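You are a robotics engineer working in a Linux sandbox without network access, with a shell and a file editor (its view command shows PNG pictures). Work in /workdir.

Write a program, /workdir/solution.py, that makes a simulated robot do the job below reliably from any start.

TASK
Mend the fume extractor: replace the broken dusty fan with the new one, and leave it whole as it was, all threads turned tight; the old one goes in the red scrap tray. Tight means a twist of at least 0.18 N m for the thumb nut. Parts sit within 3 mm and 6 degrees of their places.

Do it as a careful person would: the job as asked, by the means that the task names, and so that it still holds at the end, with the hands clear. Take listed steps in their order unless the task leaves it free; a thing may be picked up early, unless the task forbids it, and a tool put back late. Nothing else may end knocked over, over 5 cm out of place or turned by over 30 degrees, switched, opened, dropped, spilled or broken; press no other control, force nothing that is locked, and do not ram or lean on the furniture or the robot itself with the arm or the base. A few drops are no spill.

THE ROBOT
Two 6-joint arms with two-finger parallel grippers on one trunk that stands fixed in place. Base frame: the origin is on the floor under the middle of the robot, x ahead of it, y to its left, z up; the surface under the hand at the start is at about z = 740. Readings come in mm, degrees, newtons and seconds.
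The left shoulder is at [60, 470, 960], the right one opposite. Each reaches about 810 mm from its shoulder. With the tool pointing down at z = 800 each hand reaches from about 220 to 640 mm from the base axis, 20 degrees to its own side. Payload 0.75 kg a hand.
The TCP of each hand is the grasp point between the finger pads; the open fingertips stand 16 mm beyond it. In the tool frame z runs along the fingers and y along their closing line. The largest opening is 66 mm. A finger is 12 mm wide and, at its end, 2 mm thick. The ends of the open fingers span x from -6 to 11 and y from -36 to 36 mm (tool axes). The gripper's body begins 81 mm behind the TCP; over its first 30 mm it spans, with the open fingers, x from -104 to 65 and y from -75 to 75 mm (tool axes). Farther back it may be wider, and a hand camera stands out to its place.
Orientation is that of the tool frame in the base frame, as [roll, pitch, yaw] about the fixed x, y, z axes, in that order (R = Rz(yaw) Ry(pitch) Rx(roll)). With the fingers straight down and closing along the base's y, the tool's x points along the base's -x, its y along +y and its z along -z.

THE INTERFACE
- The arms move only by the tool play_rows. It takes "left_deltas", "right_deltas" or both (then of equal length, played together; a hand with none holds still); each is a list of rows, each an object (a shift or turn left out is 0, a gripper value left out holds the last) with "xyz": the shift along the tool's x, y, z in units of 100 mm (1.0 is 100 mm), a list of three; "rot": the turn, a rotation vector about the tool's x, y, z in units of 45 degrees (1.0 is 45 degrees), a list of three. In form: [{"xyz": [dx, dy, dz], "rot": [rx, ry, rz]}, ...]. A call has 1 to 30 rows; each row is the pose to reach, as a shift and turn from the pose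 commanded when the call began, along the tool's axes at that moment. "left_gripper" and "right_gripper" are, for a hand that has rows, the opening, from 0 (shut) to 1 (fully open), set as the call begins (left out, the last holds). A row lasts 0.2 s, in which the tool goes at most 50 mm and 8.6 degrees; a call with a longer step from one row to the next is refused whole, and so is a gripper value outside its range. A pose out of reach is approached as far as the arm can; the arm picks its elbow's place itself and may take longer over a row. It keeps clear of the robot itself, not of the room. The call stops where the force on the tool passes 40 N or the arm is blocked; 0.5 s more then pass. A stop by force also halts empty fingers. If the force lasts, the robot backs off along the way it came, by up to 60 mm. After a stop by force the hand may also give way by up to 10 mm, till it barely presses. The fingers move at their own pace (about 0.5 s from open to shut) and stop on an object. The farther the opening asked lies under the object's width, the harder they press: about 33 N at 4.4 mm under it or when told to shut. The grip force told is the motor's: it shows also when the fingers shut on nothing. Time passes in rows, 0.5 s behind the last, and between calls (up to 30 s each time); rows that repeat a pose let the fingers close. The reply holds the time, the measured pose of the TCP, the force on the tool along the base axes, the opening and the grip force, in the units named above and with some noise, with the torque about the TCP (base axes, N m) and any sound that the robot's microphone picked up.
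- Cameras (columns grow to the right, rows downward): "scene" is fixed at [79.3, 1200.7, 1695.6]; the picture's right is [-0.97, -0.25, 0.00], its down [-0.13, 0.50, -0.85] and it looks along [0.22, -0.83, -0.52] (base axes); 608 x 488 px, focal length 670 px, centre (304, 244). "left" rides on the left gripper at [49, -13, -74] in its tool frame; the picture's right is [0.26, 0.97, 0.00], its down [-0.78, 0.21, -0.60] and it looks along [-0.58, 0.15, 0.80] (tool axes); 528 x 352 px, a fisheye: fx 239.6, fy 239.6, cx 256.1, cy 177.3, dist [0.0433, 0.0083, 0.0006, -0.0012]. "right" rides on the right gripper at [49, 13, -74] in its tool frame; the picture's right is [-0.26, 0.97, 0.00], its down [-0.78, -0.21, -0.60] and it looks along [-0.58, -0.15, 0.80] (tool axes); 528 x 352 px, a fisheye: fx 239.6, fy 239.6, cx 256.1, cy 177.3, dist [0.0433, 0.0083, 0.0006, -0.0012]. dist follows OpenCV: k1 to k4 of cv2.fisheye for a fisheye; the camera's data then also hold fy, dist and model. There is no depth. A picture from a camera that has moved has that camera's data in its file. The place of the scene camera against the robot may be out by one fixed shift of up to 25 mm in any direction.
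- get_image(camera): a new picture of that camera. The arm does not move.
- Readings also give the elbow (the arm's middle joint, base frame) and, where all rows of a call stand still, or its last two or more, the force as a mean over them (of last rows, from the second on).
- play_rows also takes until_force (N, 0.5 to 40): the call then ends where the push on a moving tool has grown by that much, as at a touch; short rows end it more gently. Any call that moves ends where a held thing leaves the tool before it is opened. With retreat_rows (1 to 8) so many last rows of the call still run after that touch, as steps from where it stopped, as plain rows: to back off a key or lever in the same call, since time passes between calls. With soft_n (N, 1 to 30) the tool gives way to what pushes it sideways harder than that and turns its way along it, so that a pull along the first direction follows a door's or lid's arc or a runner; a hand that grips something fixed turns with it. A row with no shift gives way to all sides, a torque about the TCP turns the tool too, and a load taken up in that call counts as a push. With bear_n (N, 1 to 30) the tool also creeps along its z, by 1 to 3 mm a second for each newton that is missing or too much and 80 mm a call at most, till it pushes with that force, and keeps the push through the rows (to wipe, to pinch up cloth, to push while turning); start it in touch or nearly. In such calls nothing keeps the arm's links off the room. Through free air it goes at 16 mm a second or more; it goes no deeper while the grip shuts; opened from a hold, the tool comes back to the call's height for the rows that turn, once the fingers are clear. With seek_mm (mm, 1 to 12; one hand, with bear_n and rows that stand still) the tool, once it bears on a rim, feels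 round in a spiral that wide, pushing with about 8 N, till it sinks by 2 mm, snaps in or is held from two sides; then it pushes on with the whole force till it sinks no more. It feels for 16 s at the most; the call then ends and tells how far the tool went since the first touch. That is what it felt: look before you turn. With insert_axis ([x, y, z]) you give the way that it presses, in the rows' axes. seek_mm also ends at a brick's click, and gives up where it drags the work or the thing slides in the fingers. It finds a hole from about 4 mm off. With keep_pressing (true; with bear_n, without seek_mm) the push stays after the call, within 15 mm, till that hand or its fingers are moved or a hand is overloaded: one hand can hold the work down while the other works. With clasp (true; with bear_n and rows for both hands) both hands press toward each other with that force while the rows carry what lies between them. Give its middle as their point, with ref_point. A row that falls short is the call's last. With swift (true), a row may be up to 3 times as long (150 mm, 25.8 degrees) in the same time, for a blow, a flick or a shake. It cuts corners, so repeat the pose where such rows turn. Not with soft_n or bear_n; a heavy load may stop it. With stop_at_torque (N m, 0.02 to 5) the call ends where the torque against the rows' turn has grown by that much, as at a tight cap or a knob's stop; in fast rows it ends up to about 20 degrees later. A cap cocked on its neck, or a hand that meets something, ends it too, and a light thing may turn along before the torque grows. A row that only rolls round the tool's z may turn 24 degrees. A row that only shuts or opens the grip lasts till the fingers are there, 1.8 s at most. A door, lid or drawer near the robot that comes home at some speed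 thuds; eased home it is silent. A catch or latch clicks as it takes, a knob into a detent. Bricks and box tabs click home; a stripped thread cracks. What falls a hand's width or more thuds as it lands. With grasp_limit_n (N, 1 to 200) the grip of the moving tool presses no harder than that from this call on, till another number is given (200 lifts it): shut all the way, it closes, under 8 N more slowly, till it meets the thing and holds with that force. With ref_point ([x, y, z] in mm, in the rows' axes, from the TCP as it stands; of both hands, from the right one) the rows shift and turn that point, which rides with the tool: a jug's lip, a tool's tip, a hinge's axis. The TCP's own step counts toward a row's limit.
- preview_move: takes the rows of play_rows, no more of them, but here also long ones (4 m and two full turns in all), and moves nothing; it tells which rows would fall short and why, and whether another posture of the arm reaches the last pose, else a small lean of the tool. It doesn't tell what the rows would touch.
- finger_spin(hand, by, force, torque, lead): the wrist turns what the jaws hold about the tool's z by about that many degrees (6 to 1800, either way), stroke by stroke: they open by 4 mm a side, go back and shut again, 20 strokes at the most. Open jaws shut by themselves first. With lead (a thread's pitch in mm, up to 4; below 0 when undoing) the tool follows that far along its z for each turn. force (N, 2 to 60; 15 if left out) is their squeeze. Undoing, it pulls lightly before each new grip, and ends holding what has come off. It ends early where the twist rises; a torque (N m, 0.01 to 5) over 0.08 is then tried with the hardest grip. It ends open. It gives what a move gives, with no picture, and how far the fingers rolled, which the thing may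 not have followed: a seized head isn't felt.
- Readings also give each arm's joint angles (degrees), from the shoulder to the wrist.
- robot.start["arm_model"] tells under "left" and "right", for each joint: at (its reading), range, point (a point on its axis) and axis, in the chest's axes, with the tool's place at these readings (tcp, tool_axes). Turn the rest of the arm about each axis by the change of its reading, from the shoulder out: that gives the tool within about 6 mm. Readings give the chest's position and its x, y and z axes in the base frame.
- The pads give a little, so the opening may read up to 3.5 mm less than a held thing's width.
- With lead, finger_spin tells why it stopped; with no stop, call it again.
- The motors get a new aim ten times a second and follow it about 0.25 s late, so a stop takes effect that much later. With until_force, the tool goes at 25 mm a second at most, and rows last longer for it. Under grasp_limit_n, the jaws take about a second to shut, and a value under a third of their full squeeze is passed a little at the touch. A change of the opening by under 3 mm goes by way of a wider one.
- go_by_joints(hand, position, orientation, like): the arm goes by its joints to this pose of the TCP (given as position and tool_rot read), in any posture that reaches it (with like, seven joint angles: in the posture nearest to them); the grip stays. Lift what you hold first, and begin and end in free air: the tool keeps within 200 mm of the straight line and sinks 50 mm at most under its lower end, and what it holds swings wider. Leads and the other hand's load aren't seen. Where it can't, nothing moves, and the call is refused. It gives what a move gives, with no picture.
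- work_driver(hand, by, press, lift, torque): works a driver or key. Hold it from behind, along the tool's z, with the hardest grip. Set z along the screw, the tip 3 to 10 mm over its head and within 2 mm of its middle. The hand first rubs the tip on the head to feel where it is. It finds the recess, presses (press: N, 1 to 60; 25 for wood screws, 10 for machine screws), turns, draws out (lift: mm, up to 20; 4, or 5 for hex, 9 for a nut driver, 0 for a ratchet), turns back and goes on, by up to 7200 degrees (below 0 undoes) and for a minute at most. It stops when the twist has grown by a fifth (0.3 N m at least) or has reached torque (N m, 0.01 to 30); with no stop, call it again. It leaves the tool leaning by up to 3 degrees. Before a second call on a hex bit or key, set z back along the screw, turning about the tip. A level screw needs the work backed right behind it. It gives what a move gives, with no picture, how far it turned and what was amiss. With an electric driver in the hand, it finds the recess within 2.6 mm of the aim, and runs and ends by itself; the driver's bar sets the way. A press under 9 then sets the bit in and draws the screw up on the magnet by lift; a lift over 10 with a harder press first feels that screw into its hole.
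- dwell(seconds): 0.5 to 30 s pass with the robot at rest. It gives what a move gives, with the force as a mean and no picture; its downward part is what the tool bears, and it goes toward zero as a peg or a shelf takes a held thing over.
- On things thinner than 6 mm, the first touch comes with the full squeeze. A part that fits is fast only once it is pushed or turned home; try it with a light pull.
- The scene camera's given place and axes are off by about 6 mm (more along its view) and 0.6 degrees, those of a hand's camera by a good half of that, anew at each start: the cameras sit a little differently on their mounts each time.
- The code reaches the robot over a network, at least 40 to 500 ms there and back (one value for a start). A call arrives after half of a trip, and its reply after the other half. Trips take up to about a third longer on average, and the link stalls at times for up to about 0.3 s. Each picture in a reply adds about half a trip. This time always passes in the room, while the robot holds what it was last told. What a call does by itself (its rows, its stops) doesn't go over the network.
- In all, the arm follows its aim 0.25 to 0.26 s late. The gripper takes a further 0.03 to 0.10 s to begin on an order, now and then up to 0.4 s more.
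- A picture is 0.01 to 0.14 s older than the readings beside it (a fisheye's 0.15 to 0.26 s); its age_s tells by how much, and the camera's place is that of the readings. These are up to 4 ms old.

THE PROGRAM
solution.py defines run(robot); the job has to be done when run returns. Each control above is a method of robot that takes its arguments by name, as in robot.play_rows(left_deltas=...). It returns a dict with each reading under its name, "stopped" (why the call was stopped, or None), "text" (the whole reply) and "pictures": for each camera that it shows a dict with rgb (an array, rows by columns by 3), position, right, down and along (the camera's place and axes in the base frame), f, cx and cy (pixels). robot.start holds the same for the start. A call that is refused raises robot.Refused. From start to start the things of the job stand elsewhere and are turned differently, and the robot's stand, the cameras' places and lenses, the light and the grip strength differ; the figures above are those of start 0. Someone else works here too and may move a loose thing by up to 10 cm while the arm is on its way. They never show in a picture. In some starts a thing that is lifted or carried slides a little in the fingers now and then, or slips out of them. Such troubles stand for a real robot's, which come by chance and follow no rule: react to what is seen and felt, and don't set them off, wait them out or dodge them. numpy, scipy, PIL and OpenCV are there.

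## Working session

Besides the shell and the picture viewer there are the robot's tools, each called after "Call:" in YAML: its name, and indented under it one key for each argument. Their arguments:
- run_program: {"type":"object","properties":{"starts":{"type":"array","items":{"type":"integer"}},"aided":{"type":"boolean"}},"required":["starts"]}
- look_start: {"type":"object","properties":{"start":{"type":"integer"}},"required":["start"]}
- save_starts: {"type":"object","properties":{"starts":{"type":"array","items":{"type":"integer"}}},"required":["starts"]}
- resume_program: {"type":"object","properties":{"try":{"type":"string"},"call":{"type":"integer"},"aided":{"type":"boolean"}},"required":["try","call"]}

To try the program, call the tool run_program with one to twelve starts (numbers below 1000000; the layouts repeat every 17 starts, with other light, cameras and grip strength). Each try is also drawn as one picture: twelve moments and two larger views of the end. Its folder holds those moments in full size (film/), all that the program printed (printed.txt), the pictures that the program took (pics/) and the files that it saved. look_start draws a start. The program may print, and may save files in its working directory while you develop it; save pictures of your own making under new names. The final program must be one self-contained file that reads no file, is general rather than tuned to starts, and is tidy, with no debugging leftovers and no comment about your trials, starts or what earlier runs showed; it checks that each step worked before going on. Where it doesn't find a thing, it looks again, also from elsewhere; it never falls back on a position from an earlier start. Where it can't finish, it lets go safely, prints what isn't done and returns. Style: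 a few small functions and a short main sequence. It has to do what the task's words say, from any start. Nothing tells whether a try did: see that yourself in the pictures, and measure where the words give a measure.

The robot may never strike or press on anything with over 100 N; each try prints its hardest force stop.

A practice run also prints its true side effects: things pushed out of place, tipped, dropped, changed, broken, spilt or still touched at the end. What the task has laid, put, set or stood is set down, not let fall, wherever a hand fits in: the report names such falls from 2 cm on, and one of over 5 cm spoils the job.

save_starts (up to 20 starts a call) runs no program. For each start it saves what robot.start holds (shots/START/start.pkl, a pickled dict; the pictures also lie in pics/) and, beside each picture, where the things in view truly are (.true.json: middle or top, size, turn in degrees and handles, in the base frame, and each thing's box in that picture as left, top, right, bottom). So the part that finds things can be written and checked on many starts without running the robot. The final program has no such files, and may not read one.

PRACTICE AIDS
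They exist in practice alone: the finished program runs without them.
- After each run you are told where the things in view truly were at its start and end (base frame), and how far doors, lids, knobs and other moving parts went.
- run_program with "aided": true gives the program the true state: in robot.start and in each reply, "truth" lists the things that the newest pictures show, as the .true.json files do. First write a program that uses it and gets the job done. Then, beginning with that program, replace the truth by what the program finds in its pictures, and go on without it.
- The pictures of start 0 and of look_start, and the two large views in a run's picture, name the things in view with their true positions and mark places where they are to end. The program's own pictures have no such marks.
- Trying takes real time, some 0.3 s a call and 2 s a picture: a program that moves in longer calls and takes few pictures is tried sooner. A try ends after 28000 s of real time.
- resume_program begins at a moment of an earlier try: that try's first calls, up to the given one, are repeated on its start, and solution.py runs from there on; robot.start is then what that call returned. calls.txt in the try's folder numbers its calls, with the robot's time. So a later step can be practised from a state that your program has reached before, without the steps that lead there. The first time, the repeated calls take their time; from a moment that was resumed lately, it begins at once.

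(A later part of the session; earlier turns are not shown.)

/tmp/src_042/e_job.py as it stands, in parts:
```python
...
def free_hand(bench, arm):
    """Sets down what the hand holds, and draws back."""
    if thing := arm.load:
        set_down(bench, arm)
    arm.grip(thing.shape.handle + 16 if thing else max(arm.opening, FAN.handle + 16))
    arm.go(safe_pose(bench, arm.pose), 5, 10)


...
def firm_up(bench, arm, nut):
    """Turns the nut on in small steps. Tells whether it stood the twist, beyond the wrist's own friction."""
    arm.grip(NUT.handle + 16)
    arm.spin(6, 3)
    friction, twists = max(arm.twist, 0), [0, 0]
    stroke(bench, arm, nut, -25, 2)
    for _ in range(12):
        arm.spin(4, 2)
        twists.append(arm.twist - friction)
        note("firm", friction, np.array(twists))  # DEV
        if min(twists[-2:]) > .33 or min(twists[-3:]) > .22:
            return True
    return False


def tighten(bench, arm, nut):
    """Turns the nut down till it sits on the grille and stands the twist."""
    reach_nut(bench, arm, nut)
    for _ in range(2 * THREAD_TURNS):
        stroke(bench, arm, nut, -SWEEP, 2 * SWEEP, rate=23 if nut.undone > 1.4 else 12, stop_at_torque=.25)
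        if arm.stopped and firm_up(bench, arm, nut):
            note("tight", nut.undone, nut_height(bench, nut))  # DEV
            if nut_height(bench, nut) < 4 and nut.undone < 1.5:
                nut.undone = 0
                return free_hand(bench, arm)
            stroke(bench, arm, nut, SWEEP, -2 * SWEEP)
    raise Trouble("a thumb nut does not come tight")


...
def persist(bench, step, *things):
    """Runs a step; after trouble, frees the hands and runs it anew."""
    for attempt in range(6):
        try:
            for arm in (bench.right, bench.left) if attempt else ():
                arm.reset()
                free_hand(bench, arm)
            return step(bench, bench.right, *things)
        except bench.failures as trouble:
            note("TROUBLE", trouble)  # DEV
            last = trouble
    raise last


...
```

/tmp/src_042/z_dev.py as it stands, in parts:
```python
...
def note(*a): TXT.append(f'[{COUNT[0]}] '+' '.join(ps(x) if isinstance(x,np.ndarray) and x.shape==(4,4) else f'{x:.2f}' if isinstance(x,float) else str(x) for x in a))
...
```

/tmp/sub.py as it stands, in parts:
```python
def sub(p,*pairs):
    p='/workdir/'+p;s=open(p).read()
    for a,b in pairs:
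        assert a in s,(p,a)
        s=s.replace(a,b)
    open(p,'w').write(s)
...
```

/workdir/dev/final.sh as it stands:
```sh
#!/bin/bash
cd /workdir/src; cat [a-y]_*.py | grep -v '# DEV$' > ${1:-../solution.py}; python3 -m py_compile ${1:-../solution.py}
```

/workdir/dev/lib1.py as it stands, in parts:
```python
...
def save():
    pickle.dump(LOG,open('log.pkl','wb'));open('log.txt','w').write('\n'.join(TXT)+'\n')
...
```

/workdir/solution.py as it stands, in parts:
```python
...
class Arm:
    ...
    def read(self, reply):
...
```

Call:
run_program:
  starts: [170,171,172,173,174,175,176,177,178,179,180,181]

```text
start 170: the program ran to its end; ended at 1141 s after 769 calls; force stops 0; side effects: none; picture: runs/043_start170/film.png
truly, at the start (base frame, mm): extractor housing middle [449.0, -167.0, 789.0], turned -81.0 degrees; new fan middle [275.0, -235.0, 758.0], turned 161.0 degrees; carbon filter middle [449.0, -167.0, 805.0], turned -81.0 degrees; extractor grille middle [449.0, -167.0, 828.0], turned -81.0 degrees; thumb nut middle [439.0, -105.0, 829.0], turned -81.0 degrees; thumb nut middle [458.0, -228.0, 829.0], turned -81.0 degrees; scrap top [375.0, 46.0, 744.0], turned -95.0 degrees; red scrap tray middle [375.0, 46.0, 755.0], turned -95.0 degrees; leaflet middle [657.0, -20.0, 873.0], turned -97.0 degrees; safety goggles middle [730.0, -567.0, 777.0], turned -105.0 degrees; green plug middle [384.0, 396.0, 746.0], turned -90.0 degrees
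truly, at the end (base frame, mm): extractor housing middle [444.0, -167.0, 789.0], turned -79.0 degrees; new fan middle [444.0, -167.0, 772.0], turned -169.0 degrees; carbon filter middle [445.0, -167.0, 805.0], turned -79.0 degrees; extractor grille middle [444.0, -168.0, 828.0], turned -79.0 degrees; thumb nut middle [432.0, -106.0, 829.0], turned -101.0 degrees; thumb nut middle [456.0, -228.0, 829.0], turned -112.0 degrees; broken dusty fan middle [375.0, 49.0, 762.0], turned -95.0 degrees; scrap top [375.0, 47.0, 744.0], turned -95.0 degrees; green plug middle [384.0, 396.0, 746.0], turned -90.0 degrees; yellow plug middle [384.0, 510.0, 746.0], turned -90.0 degrees
The extractor is mended.

start 171: the program ran to its end; ended at 1691 s after 1051 calls; force stops 0; side effects: none; picture: runs/043_start171/film.png
truly, at the start (base frame, mm): extractor housing middle [323.0, -176.0, 789.0], turned -64.0 degrees; new fan middle [471.0, -381.0, 758.0], turned 13.0 degrees; carbon filter middle [323.0, -176.0, 805.0], turned -64.0 degrees; extractor grille middle [323.0, -176.0, 828.0], turned -64.0 degrees; thumb nut middle [296.0, -120.0, 829.0], turned -64.0 degrees; thumb nut middle [350.0, -232.0, 829.0], turned -64.0 degrees; scrap top [408.0, 173.0, 744.0], turned -68.0 degrees; red scrap tray middle [408.0, 173.0, 755.0], turned -68.0 degrees; leaflet middle [643.0, -118.0, 873.0], turned -90.0 degrees; green plug middle [384.0, 396.0, 746.0], turned -90.0 degrees
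truly, at the end (base frame, mm): extractor housing middle [320.0, -179.0, 789.0], turned -65.0 degrees; carbon filter middle [320.0, -178.0, 805.0], turned -65.0 degrees; extractor grille middle [319.0, -178.0, 828.0], turned -65.0 degrees; thumb nut middle [294.0, -122.0, 829.0], turned -84.0 degrees; thumb nut middle [346.0, -235.0, 829.0], turned 123.0 degrees; broken dusty fan middle [407.0, 173.0, 762.0], turned -67.0 degrees; scrap top [408.0, 173.0, 744.0], turned -68.0 degrees; green plug middle [384.0, 396.0, 746.0], turned -90.0 degrees; yellow plug middle [384.0, 510.0, 746.0], turned -90.0 degrees; red scrap tray middle [408.0, 173.0, 755.0], turned -68.0 degrees
The extractor is mended.

start 172: the program ran to its end; ended at 1186 s after 796 calls; force stops 0; side effects: none; picture: runs/043_start172/film.png
truly, at the start (base frame, mm): extractor housing middle [565.0, -243.0, 789.0], turned -95.0 degrees; new fan middle [380.0, -409.0, 758.0], turned 162.0 degrees; carbon filter middle [565.0, -243.0, 805.0], turned -95.0 degrees; extractor grille middle [565.0, -243.0, 828.0], turned -95.0 degrees; thumb nut middle [570.0, -181.0, 829.0], turned -95.0 degrees; thumb nut middle [560.0, -304.0, 829.0], turned -95.0 degrees; scrap top [482.0, -3.0, 744.0], turned -84.0 degrees; red scrap tray middle [482.0, -3.0, 755.0], turned -84.0 degrees; green plug middle [484.0, 346.0, 746.0], turned -90.0 degrees
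truly, at the end (base frame, mm): extractor housing middle [557.0, -242.0, 789.0], turned -98.0 degrees; new fan middle [557.0, -242.0, 772.0], turned 172.0 degrees; extractor grille middle [556.0, -243.0, 828.0], turned -98.0 degrees; thumb nut middle [565.0, -181.0, 829.0], turned -112.0 degrees; thumb nut middle [549.0, -304.0, 829.0], turned -127.0 degrees; broken dusty fan middle [484.0, 0.0, 762.0], turned -85.0 degrees; scrap top [483.0, -3.0, 744.0], turned -84.0 degrees; yellow plug middle [484.0, 460.0, 746.0], turned -90.0 degrees; green plug middle [484.0, 346.0, 746.0], turned -90.0 degrees
The extractor is mended.

start 173: the program ran to its end; ended at 1350 s after 821 calls; force stops 0; side effects: none; picture: runs/043_start173/film.png
truly, at the start (base frame, mm): extractor housing middle [294.0, -76.0, 789.0], turned -36.0 degrees; new fan middle [495.0, -61.0, 758.0], turned 90.0 degrees; carbon filter middle [294.0, -76.0, 805.0], turned -36.0 degrees; extractor grille middle [294.0, -76.0, 828.0], turned -36.0 degrees; thumb nut middle [244.0, -39.0, 829.0], turned -36.0 degrees; thumb nut middle [344.0, -113.0, 829.0], turned -36.0 degrees; scrap top [489.0, 250.0, 744.0], turned -70.0 degrees; red scrap tray middle [489.0, 250.0, 755.0], turned -70.0 degrees
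truly, at the end (base frame, mm): extractor housing middle [294.0, -79.0, 789.0], turned -37.0 degrees; new fan middle [294.0, -78.0, 772.0], turned 143.0 degrees; carbon filter middle [293.0, -78.0, 805.0], turned -37.0 degrees; extractor grille middle [295.0, -78.0, 828.0], turned -37.0 degrees; thumb nut middle [244.0, -41.0, 829.0], turned -42.0 degrees; thumb nut middle [343.0, -116.0, 829.0], turned -61.0 degrees; broken dusty fan middle [490.0, 248.0, 762.0], turned 20.0 degrees; scrap top [489.0, 250.0, 744.0], turned -70.0 degrees; red scrap tray middle [489.0, 250.0, 755.0], turned -70.0 degrees
The extractor is mended.

start 174: the program ran to its end; ended at 1291 s after 869 calls; force stops 0; side effects: none; picture: runs/043_start174/film.png
truly, at the start (base frame, mm): extractor housing middle [354.0, -84.0, 789.0], turned -167.0 degrees; new fan middle [431.0, -341.0, 758.0], turned -123.0 degrees; carbon filter middle [354.0, -84.0, 805.0], turned -167.0 degrees; extractor grille middle [354.0, -84.0, 828.0], turned -167.0 degrees; thumb nut middle [415.0, -70.0, 829.0], turned -167.0 degrees; thumb nut middle [294.0, -98.0, 829.0], turned -167.0 degrees; scrap top [329.0, 158.0, 744.0], turned -93.0 degrees; red scrap tray middle [329.0, 158.0, 755.0], turned -93.0 degrees; leaflet middle [675.0, 59.0, 873.0], turned -78.0 degrees
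truly, at the end (base frame, mm): extractor housing middle [352.0, -88.0, 789.0], turned -167.0 degrees; carbon filter middle [353.0, -89.0, 805.0], turned -167.0 degrees; extractor grille middle [353.0, -87.0, 828.0], turned -167.0 degrees; thumb nut middle [413.0, -74.0, 829.0], turned 155.0 degrees; thumb nut middle [292.0, -103.0, 829.0], turned 159.0 degrees; broken dusty fan middle [327.0, 159.0, 762.0], turned 177.0 degrees; scrap top [329.0, 158.0, 744.0], turned -93.0 degrees; green plug middle [384.0, 496.0, 746.0], turned -90.0 degrees; red scrap tray middle [329.0, 158.0, 755.0], turned -93.0 degrees
The extractor is mended.

start 175: the program ran to its end; ended at 1338 s after 822 calls; force stops 0; side effects: none; picture: runs/043_start175/film.png
truly, at the start (base frame, mm): extractor housing middle [439.0, -120.0, 789.0], turned -66.0 degrees; new fan middle [412.0, -284.0, 758.0], turned -67.0 degrees; carbon filter middle [439.0, -120.0, 805.0], turned -66.0 degrees; extractor grille middle [439.0, -120.0, 828.0], turned -66.0 degrees; thumb nut middle [414.0, -63.0, 829.0], turned -66.0 degrees; thumb nut middle [465.0, -177.0, 829.0], turned -66.0 degrees; scrap top [384.0, 115.0, 744.0], turned -106.0 degrees; red scrap tray middle [384.0, 115.0, 755.0], turned -106.0 degrees; green plug middle [434.0, 346.0, 746.0], turned -90.0 degrees; leaflet middle [705.0, -178.0, 873.0], turned -94.0 degrees
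truly, at the end (base frame, mm): extractor housing middle [435.0, -123.0, 789.0], turned -68.0 degrees; carbon filter middle [435.0, -122.0, 805.0], turned -68.0 degrees; extractor grille middle [434.0, -124.0, 828.0], turned -68.0 degrees; thumb nut middle [411.0, -65.0, 829.0], turned -110.0 degrees; broken dusty fan middle [385.0, 116.0, 762.0], turned -15.0 degrees; scrap top [384.0, 115.0, 744.0], turned -106.0 degrees; yellow plug middle [434.0, 460.0, 746.0], turned -90.0 degrees; green plug middle [434.0, 346.0, 746.0], turned -90.0 degrees
The extractor is mended.

start 176: the program ran to its end; ended at 1339 s after 857 calls; force stops 0; side effects: none; picture: runs/043_start176/film.png
truly, at the start (base frame, mm): extractor housing middle [297.0, -221.0, 789.0], turned -96.0 degrees; new fan middle [259.0, -406.0, 758.0], turned -165.0 degrees; carbon filter middle [297.0, -221.0, 805.0], turned -96.0 degrees; extractor grille middle [297.0, -221.0, 828.0], turned -96.0 degrees; thumb nut middle [303.0, -159.0, 829.0], turned -96.0 degrees; thumb nut middle [291.0, -282.0, 829.0], turned -96.0 degrees; scrap top [326.0, 75.0, 744.0], turned -71.0 degrees; red scrap tray middle [326.0, 75.0, 755.0], turned -71.0 degrees; leaflet middle [600.0, -263.0, 873.0], turned -85.0 degrees; green plug middle [384.0, 346.0, 746.0], turned -90.0 degrees
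truly, at the end (base frame, mm): extractor housing middle [293.0, -223.0, 789.0], turned -96.0 degrees; new fan middle [293.0, -223.0, 772.0], turned -96.0 degrees; carbon filter middle [293.0, -223.0, 805.0], turned -96.0 degrees; extractor grille middle [293.0, -223.0, 828.0], turned -96.0 degrees; thumb nut middle [299.0, -161.0, 829.0], turned -96.0 degrees; thumb nut middle [286.0, -285.0, 829.0], turned -119.0 degrees; broken dusty fan middle [328.0, 80.0, 762.0], turned -70.0 degrees; scrap top [326.0, 75.0, 744.0], turned -71.0 degrees; yellow plug middle [384.0, 460.0, 746.0], turned -90.0 degrees; green plug middle [384.0, 346.0, 746.0], turned -90.0 degrees; leaflet middle [600.0, -263.0, 873.0], turned -85.0 degrees
The extractor is mended.

start 177: the program ran to its end; ended at 1622 s after 921 calls; force stops 0; side effects: none; picture: runs/043_start177/film.png
truly, at the start (base frame, mm): extractor housing middle [457.0, -153.0, 789.0], turned -95.0 degrees; new fan middle [367.0, -418.0, 758.0], turned 4.0 degrees; carbon filter middle [457.0, -153.0, 805.0], turned -95.0 degrees; extractor grille middle [457.0, -153.0, 828.0], turned -95.0 degrees; thumb nut middle [462.0, -91.0, 829.0], turned -95.0 degrees; thumb nut middle [451.0, -214.0, 829.0], turned -95.0 degrees; scrap top [320.0, 37.0, 744.0], turned -58.0 degrees; red scrap tray middle [320.0, 37.0, 755.0], turned -58.0 degrees; leaflet middle [711.0, -241.0, 873.0], turned -94.0 degrees; green plug middle [384.0, 346.0, 746.0], turned -90.0 degrees
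truly, at the end (base frame, mm): extractor housing middle [453.0, -155.0, 789.0], turned -95.0 degrees; new fan middle [453.0, -156.0, 772.0], turned -5.0 degrees; carbon filter middle [454.0, -155.0, 805.0], turned -95.0 degrees; extractor grille middle [454.0, -155.0, 828.0], turned -95.0 degrees; thumb nut middle [447.0, -217.0, 829.0], turned -128.0 degrees; broken dusty fan middle [321.0, 40.0, 762.0], turned -58.0 degrees; scrap top [320.0, 37.0, 744.0], turned -58.0 degrees; yellow plug middle [384.0, 460.0, 746.0], turned -90.0 degrees; green plug middle [384.0, 346.0, 746.0], turned -90.0 degrees
The extractor is mended.

start 178: the program ran to its end; ended at 1204 s after 772 calls; force stops 0; side effects: none; picture: runs/043_start178/film.png
truly, at the start (base frame, mm): extractor housing middle [324.0, -239.0, 789.0], turned -69.0 degrees; new fan middle [477.0, -376.0, 758.0], turned -55.0 degrees; carbon filter middle [324.0, -239.0, 805.0], turned -69.0 degrees; extractor grille middle [324.0, -239.0, 828.0], turned -69.0 degrees; thumb nut middle [302.0, -182.0, 829.0], turned -69.0 degrees; thumb nut middle [347.0, -297.0, 829.0], turned -69.0 degrees; scrap top [303.0, -35.0, 744.0], turned -91.0 degrees; red scrap tray middle [303.0, -35.0, 755.0], turned -91.0 degrees; leaflet middle [651.0, -72.0, 873.0], turned -85.0 degrees; green plug middle [334.0, 346.0, 746.0], turned -90.0 degrees
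truly, at the end (base frame, mm): extractor housing middle [318.0, -241.0, 789.0], turned -68.0 degrees; new fan middle [318.0, -241.0, 772.0], turned 22.0 degrees; carbon filter middle [319.0, -241.0, 805.0], turned -68.0 degrees; extractor grille middle [319.0, -241.0, 828.0], turned -68.0 degrees; thumb nut middle [295.0, -184.0, 829.0], turned -96.0 degrees; thumb nut middle [342.0, -298.0, 829.0], turned -98.0 degrees; broken dusty fan middle [302.0, -34.0, 762.0], turned -90.0 degrees; scrap top [303.0, -35.0, 744.0], turned -91.0 degrees; yellow plug middle [334.0, 460.0, 746.0], turned -90.0 degrees; green plug middle [334.0, 346.0, 746.0], turned -90.0 degrees
The extractor is mended.

start 179: the program ran to its end; ended at 1544 s after 785 calls; force stops 0; side effects: none; picture: runs/043_start179/film.png
truly, at the start (base frame, mm): extractor housing middle [391.0, -60.0, 789.0], turned -75.0 degrees; new fan middle [522.0, -307.0, 758.0], turned -161.0 degrees; carbon filter middle [391.0, -60.0, 805.0], turned -75.0 degrees; extractor grille middle [391.0, -60.0, 828.0], turned -75.0 degrees; thumb nut middle [375.0, 0.0, 829.0], turned -75.0 degrees; thumb nut middle [407.0, -119.0, 829.0], turned -75.0 degrees; scrap top [395.0, 143.0, 744.0], turned -66.0 degrees; red scrap tray middle [395.0, 143.0, 755.0], turned -66.0 degrees; green plug middle [434.0, 446.0, 746.0], turned -90.0 degrees
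truly, at the end (base frame, mm): extractor housing middle [389.0, -60.0, 789.0], turned -76.0 degrees; carbon filter middle [390.0, -59.0, 805.0], turned -76.0 degrees; extractor grille middle [390.0, -59.0, 828.0], turned -76.0 degrees; thumb nut middle [374.0, 1.0, 829.0], turned -127.0 degrees; thumb nut middle [404.0, -120.0, 829.0], turned -95.0 degrees; broken dusty fan middle [388.0, 138.0, 762.0], turned -65.0 degrees; scrap top [395.0, 143.0, 744.0], turned -66.0 degrees; green plug middle [434.0, 446.0, 746.0], turned -90.0 degrees; yellow plug middle [434.0, 560.0, 746.0], turned -90.0 degrees; red scrap tray middle [395.0, 143.0, 755.0], turned -66.0 degrees
The extractor is mended.

start 180: the program ran to its end; ended at 1378 s after 855 calls; force stops 0; side effects: none; picture: runs/043_start180/film.png
truly, at the start (base frame, mm): extractor housing middle [448.0, -128.0, 789.0], turned -130.0 degrees; new fan middle [478.0, -426.0, 758.0], turned -59.0 degrees; carbon filter middle [448.0, -128.0, 805.0], turned -130.0 degrees; extractor grille middle [448.0, -128.0, 828.0], turned -130.0 degrees; thumb nut middle [487.0, -81.0, 829.0], turned -130.0 degrees; thumb nut middle [408.0, -176.0, 829.0], turned -130.0 degrees; scrap top [441.0, 95.0, 744.0], turned -111.0 degrees; red scrap tray middle [441.0, 95.0, 755.0], turned -111.0 degrees; green plug middle [434.0, 346.0, 746.0], turned -90.0 degrees
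truly, at the end (base frame, mm): extractor housing middle [440.0, -134.0, 789.0], turned -131.0 degrees; carbon filter middle [439.0, -134.0, 805.0], turned -131.0 degrees; extractor grille middle [441.0, -134.0, 828.0], turned -132.0 degrees; thumb nut middle [481.0, -88.0, 829.0], turned 149.0 degrees; thumb nut middle [399.0, -181.0, 829.0], turned 149.0 degrees; broken dusty fan middle [440.0, 96.0, 762.0], turned -111.0 degrees; scrap top [441.0, 95.0, 744.0], turned -111.0 degrees; yellow plug middle [434.0, 460.0, 746.0], turned -90.0 degrees; green plug middle [434.0, 346.0, 746.0], turned -90.0 degrees
The extractor is mended.

start 181: the program ran to its end; ended at 1521 s after 891 calls; force stops 0; side effects: none; picture: runs/043_start181/film.png
truly, at the start (base frame, mm): extractor housing middle [396.0, -158.0, 789.0], turned -117.0 degrees; new fan middle [320.0, -370.0, 758.0], turned -52.0 degrees; carbon filter middle [396.0, -158.0, 805.0], turned -117.0 degrees; extractor grille middle [396.0, -158.0, 828.0], turned -117.0 degrees; thumb nut middle [424.0, -103.0, 829.0], turned -117.0 degrees; thumb nut middle [368.0, -213.0, 829.0], turned -117.0 degrees; scrap top [412.0, 91.0, 744.0], turned -95.0 degrees; red scrap tray middle [412.0, 91.0, 755.0], turned -95.0 degrees; green plug middle [434.0, 346.0, 746.0], turned -90.0 degrees; leaflet middle [729.0, -126.0, 873.0], turned -92.0 degrees
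truly, at the end (base frame, mm): extractor housing middle [394.0, -161.0, 789.0], turned -119.0 degrees; carbon filter middle [395.0, -161.0, 805.0], turned -119.0 degrees; extractor grille middle [395.0, -161.0, 828.0], turned -118.0 degrees; thumb nut middle [424.0, -107.0, 829.0], turned -162.0 degrees; thumb nut middle [365.0, -216.0, 829.0], turned -148.0 degrees; broken dusty fan middle [412.0, 91.0, 762.0], turned -95.0 degrees; scrap top [412.0, 91.0, 744.0], turned -95.0 degrees; yellow plug middle [434.0, 460.0, 746.0], turned -90.0 degrees; green plug middle [434.0, 346.0, 746.0], turned -90.0 degrees
The extractor is mended.
```

```bash
cd /workdir; ls runs/043_start171 runs/043_start171/film; head -c 600 runs/043_start171/calls.txt; echo; cat runs/043_start171/printed.txt; for d in runs/043_*; do echo $d $(grep -c . $d/calls.txt) $(grep -ci 'left the tool' $d/calls.txt) $(grep -ci 'thud' $d/calls.txt); done; ls runs/043_start171/pics | tail -3; cat runs/043_start171/pics/$(ls runs/043_start171/pics | grep json | tail -1) | head -c 600
```

```text
runs/043_start171:
calls.txt
film
film.png
pics
printed.txt
solution.py

runs/043_start171/film:
00_0s.png
01_52s.png
02_106s.png
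03_171s.png
04_271s.png
05_421s.png
06_587s.png
07_766s.png
08_945s.png
09_1164s.png
10_1431s.png
11_1691s.png
1 3.3 s go_by_joints
2 4.5 s go_by_joints
3 5.7 s dwell
4 5.8 s get_image
5 6.9 s dwell
6 7.0 s get_image
7 12.7 s play_rows
8 13.8 s dwell
9 13.9 s get_image
10 16.2 s play_rows
11 17.4 s dwell
12 17.5 s get_image
13 19.8 s play_rows
14 20.9 s dwell
15 21.0 s get_image
16 23.8 s play_rows
17 24.9 s dwell
18 25.1 s get_image
19 29.1 s play_rows
20 30.2 s dwell
21 30.3 s get_image
22 33.0 s play_rows
23 34.1 s dwell
24 34.2 s get_image
25 40.6 s play_rows
26 41.6 s play_rows
27 42.7 s dwell
28 42.8 s get_image
29 45.5 s play_rows
30 46.6 s dwell
31 46.7 s get_image
32 51.3 s play_rows
33 52.4 s
The extractor is mended.
runs/043_start170 769 0 0
runs/043_start171 1051 0 0
runs/043_start172 796 0 0
runs/043_start173 821 0 0
runs/043_start174 869 0 0
runs/043_start175 822 0 0
runs/043_start176 857 0 0
runs/043_start177 921 0 0
runs/043_start178 772 0 0
runs/043_start179 785 0 0
runs/043_start180 855 0 0
runs/043_start181 891 0 0
992_right.png
998_right.json
998_right.png
{"position": [252.2, -155.8, 927.6], "right": [-0.6198, 0.7841, 0.0308], "down": [0.6216, 0.4665, 0.6292], "along": [0.4791, 0.4091, -0.7766], "f": 239.6, "cx": 256.1, "cy": 177.3, "fy": 239.6, "dist": [0.0433, 0.0083, 0.0006, -0.0012], "model": "fisheye", "age_s": 0.182}
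```

View /workdir/runs/043_start171/film.png

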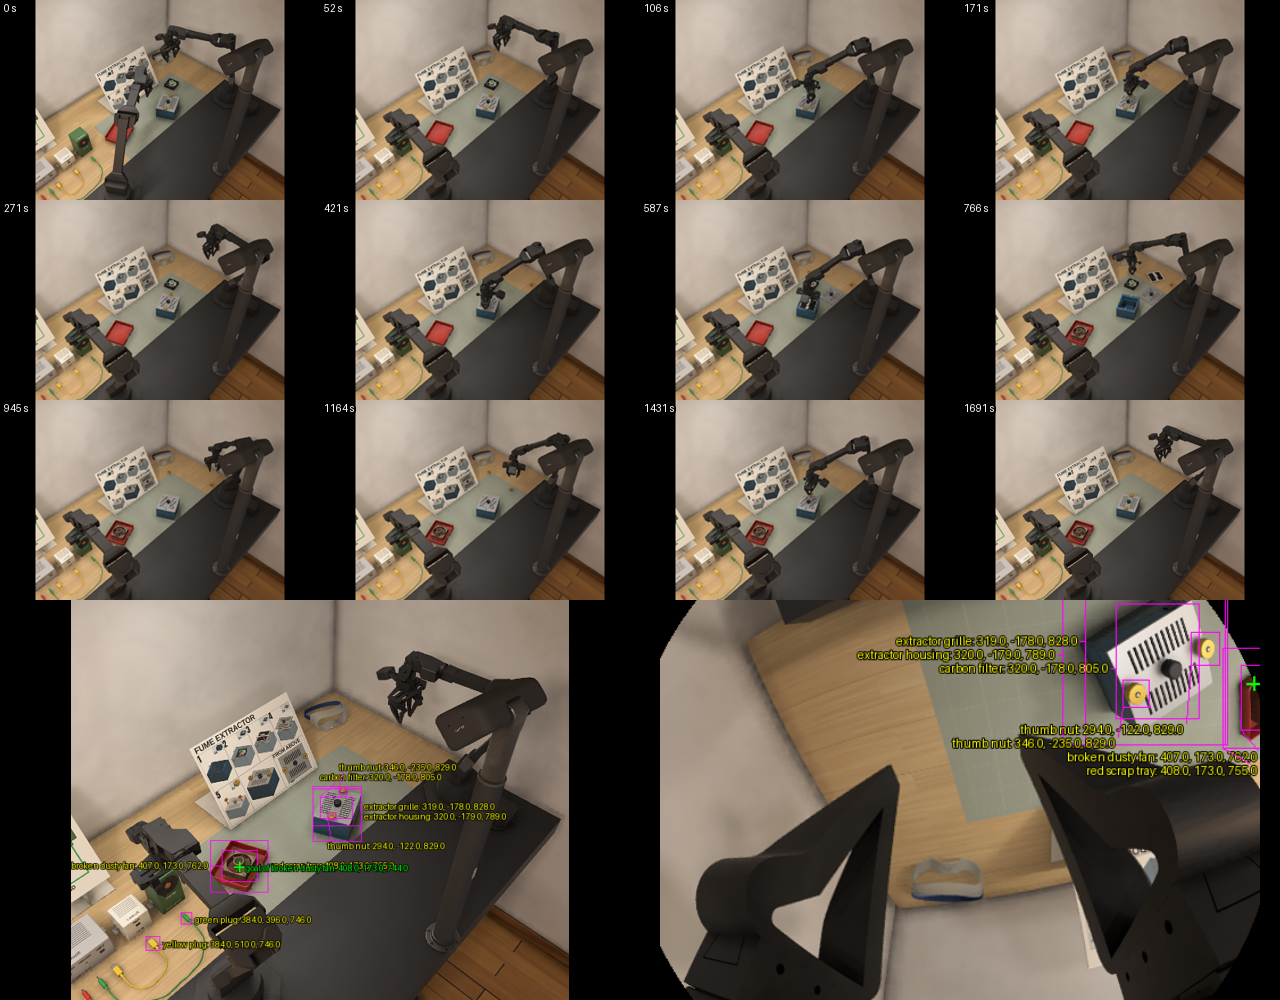

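```bash
cd /workdir; cat > /tmp/ends.py <<'E'
import sys,glob,os,re
from PIL import Image,ImageDraw
ds=sorted(glob.glob(f'runs/{sys.argv[1]}_*'),key=lambda d:int(d.split('start')[1]))
W,H=400,267
im=Image.new('RGB',(4*W,H*((len(ds)+3)//4)))
for i,d in enumerate(ds):
    p=sorted(glob.glob(d+'/pics/*_right.png'),key=lambda f:int(os.path.basename(f).split('_')[0]))[-1]
    t=Image.open(p).convert('RGB').resize((W,H)); ImageDraw.Draw(t).text((4,4),d.split('_')[1]+' '+os.path.basename(p),fill=(255,255,0))
    im.paste(t,(i%4*W,i//4*H))
im.save('/tmp/ends.png')
E
python3 /tmp/ends.py 043
```

```text
(no output)
```

View /tmp/ends.png

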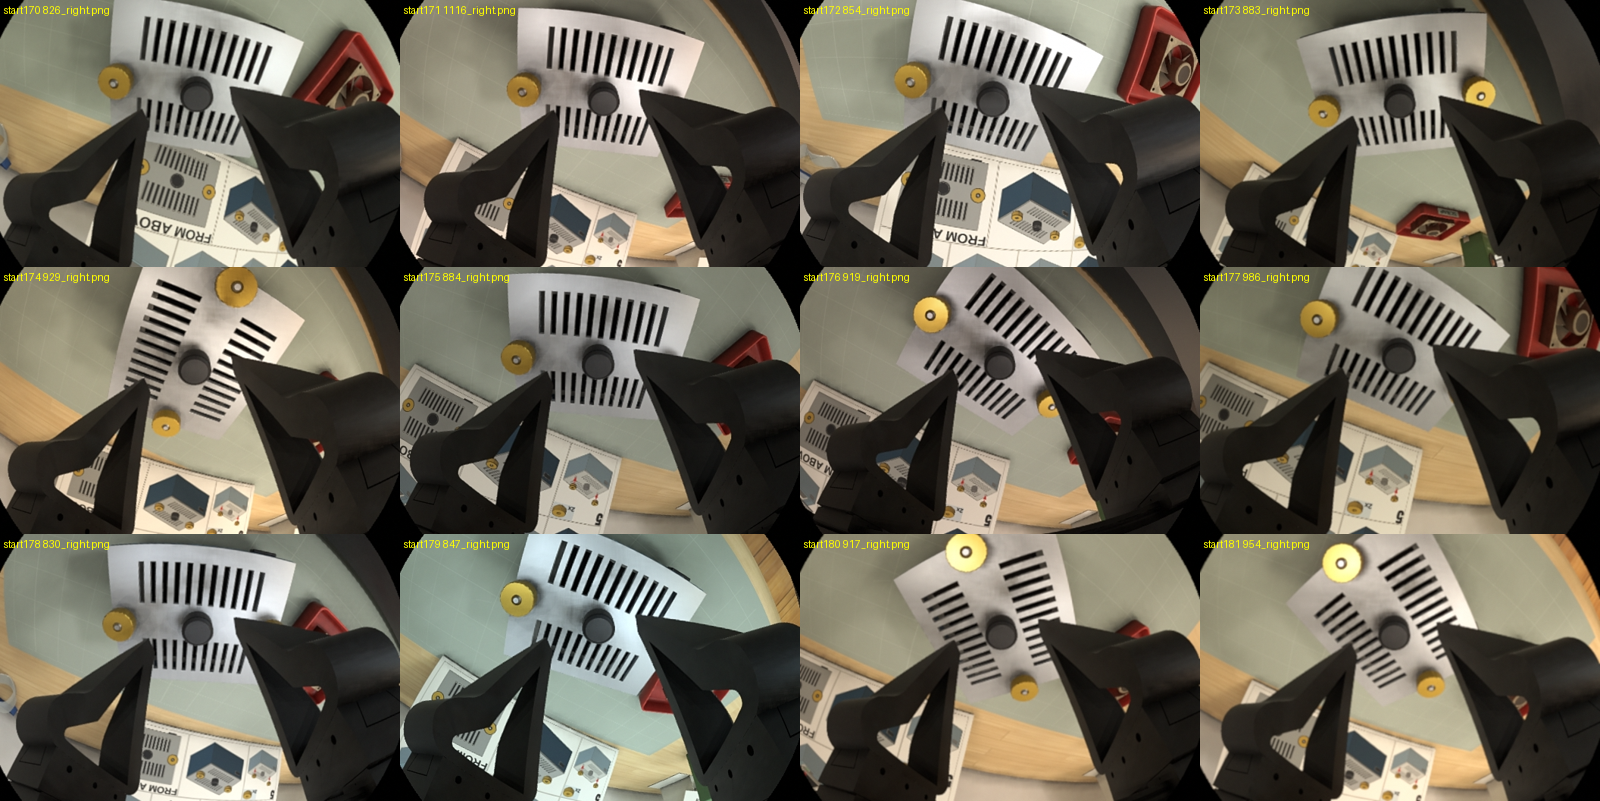

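```bash
cd /workdir; python3 - <<'E'
exec(open('/tmp/sub.py').read())
sub('src/e_job.py',
 ('"""Turns the nut on in small steps. Tells whether it stood the twist, beyond the wrist\'s own friction."""',
  '"""Turns the nut on in small steps. Returns the twist that it stood beyond the wrist\'s friction, if enough."""'),
 ("        if min(twists[-2:]) > .33 or min(twists[-3:]) > .22:\n            return True\n    return False\n",
  "        if min(twists[-2:]) > .33 or min(twists[-3:]) > .22:\n            return min(twists[-2:])\n    return 0.0\n"),
 ("if arm.stopped and firm_up(bench, arm, nut):","if arm.stopped and (twist := firm_up(bench, arm, nut)):"),
 ("                nut.undone = 0\n                return free_hand(bench, arm)\n",
  "                nut.undone = 0\n                print(f\"A thumb nut is tight, at {twist:.2f} N m.\")\n                return free_hand(bench, arm)\n"),
 ("            note(\"TROUBLE\", trouble)  # DEV\n            last = trouble\n",
  "            note(\"TROUBLE\", trouble)  # DEV\n            print(f\"Setback: {trouble}.\")\n            last = trouble\n"))
E
dev/final.sh; awk 'length>120' solution.py; sed -n '/^def firm_up/,/^# The job/p;/^def persist/,$p' solution.py
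```

```text
def firm_up(bench, arm, nut):
    """Turns the nut on in small steps. Returns the twist that it stood beyond the wrist's friction, if enough."""
    arm.grip(NUT.handle + 16)
    arm.spin(6, 3)
    friction, twists = max(arm.twist, 0), [0, 0]
    stroke(bench, arm, nut, -25, 2)
    for _ in range(12):
        arm.spin(4, 2)
        twists.append(arm.twist - friction)
        if min(twists[-2:]) > .33 or min(twists[-3:]) > .22:
            return min(twists[-2:])
    return 0.0


def tighten(bench, arm, nut):
    """Turns the nut down till it sits on the grille and stands the twist."""
    reach_nut(bench, arm, nut)
    for _ in range(2 * THREAD_TURNS):
        stroke(bench, arm, nut, -SWEEP, 2 * SWEEP, rate=23 if nut.undone > 1.4 else 12, stop_at_torque=.25)
        if arm.stopped and (twist := firm_up(bench, arm, nut)):
            if nut_height(bench, nut) < 4 and nut.undone < 1.5:
                nut.undone = 0
                print(f"A thumb nut is tight, at {twist:.2f} N m.")
                return free_hand(bench, arm)
            stroke(bench, arm, nut, SWEEP, -2 * SWEEP)
    raise Trouble("a thumb nut does not come tight")


# The job
def persist(bench, step, *things):
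    """Runs a step; after trouble, frees the hands and runs it anew."""
    for attempt in range(6):
        try:
            for arm in (bench.right, bench.left) if attempt else ():
                arm.reset()
                free_hand(bench, arm)
            return step(bench, bench.right, *things)
        except bench.failures as trouble:
            print(f"Setback: {trouble}.")
            last = trouble
    raise last


def give_up(bench):
    """Lowers what a hand still holds till it touches, and lets go."""
    for arm in bench.left, bench.right:
        with suppress(*bench.failures):
            free_hand(bench, arm)


def run(robot):
    bench = Bench(robot)
    steps = [("find the parts", survey),
             *[("take off a thumb nut", take_off, nut) for nut in bench.nuts],
             *[(f"take off the {part.name}", set_aside, part) for part in (bench.grille, bench.filter)],
             ("put the old fan in the tray", scrap, bench.old_fan),
             *[(f"fit the {part.name}", fit, part) for part in (bench.new_fan, bench.filter, bench.grille)],
             *[(f"{step.__name__} a thumb nut", step, nut) for nut in bench.nuts for step in (fit, tighten)],
             ("leave the extractor in its place", put_back),
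             ("draw the hand back", stow)]
    for done, (name, *step) in enumerate(steps):
        try:
            persist(bench, *step)
        except bench.failures as trouble:
            give_up(bench)
            print(f"Could not {name}: {trouble}. Not done: {'; '.join(todo for todo, *_ in steps[done:])}.")
            return
    print("The extractor is mended.")
```

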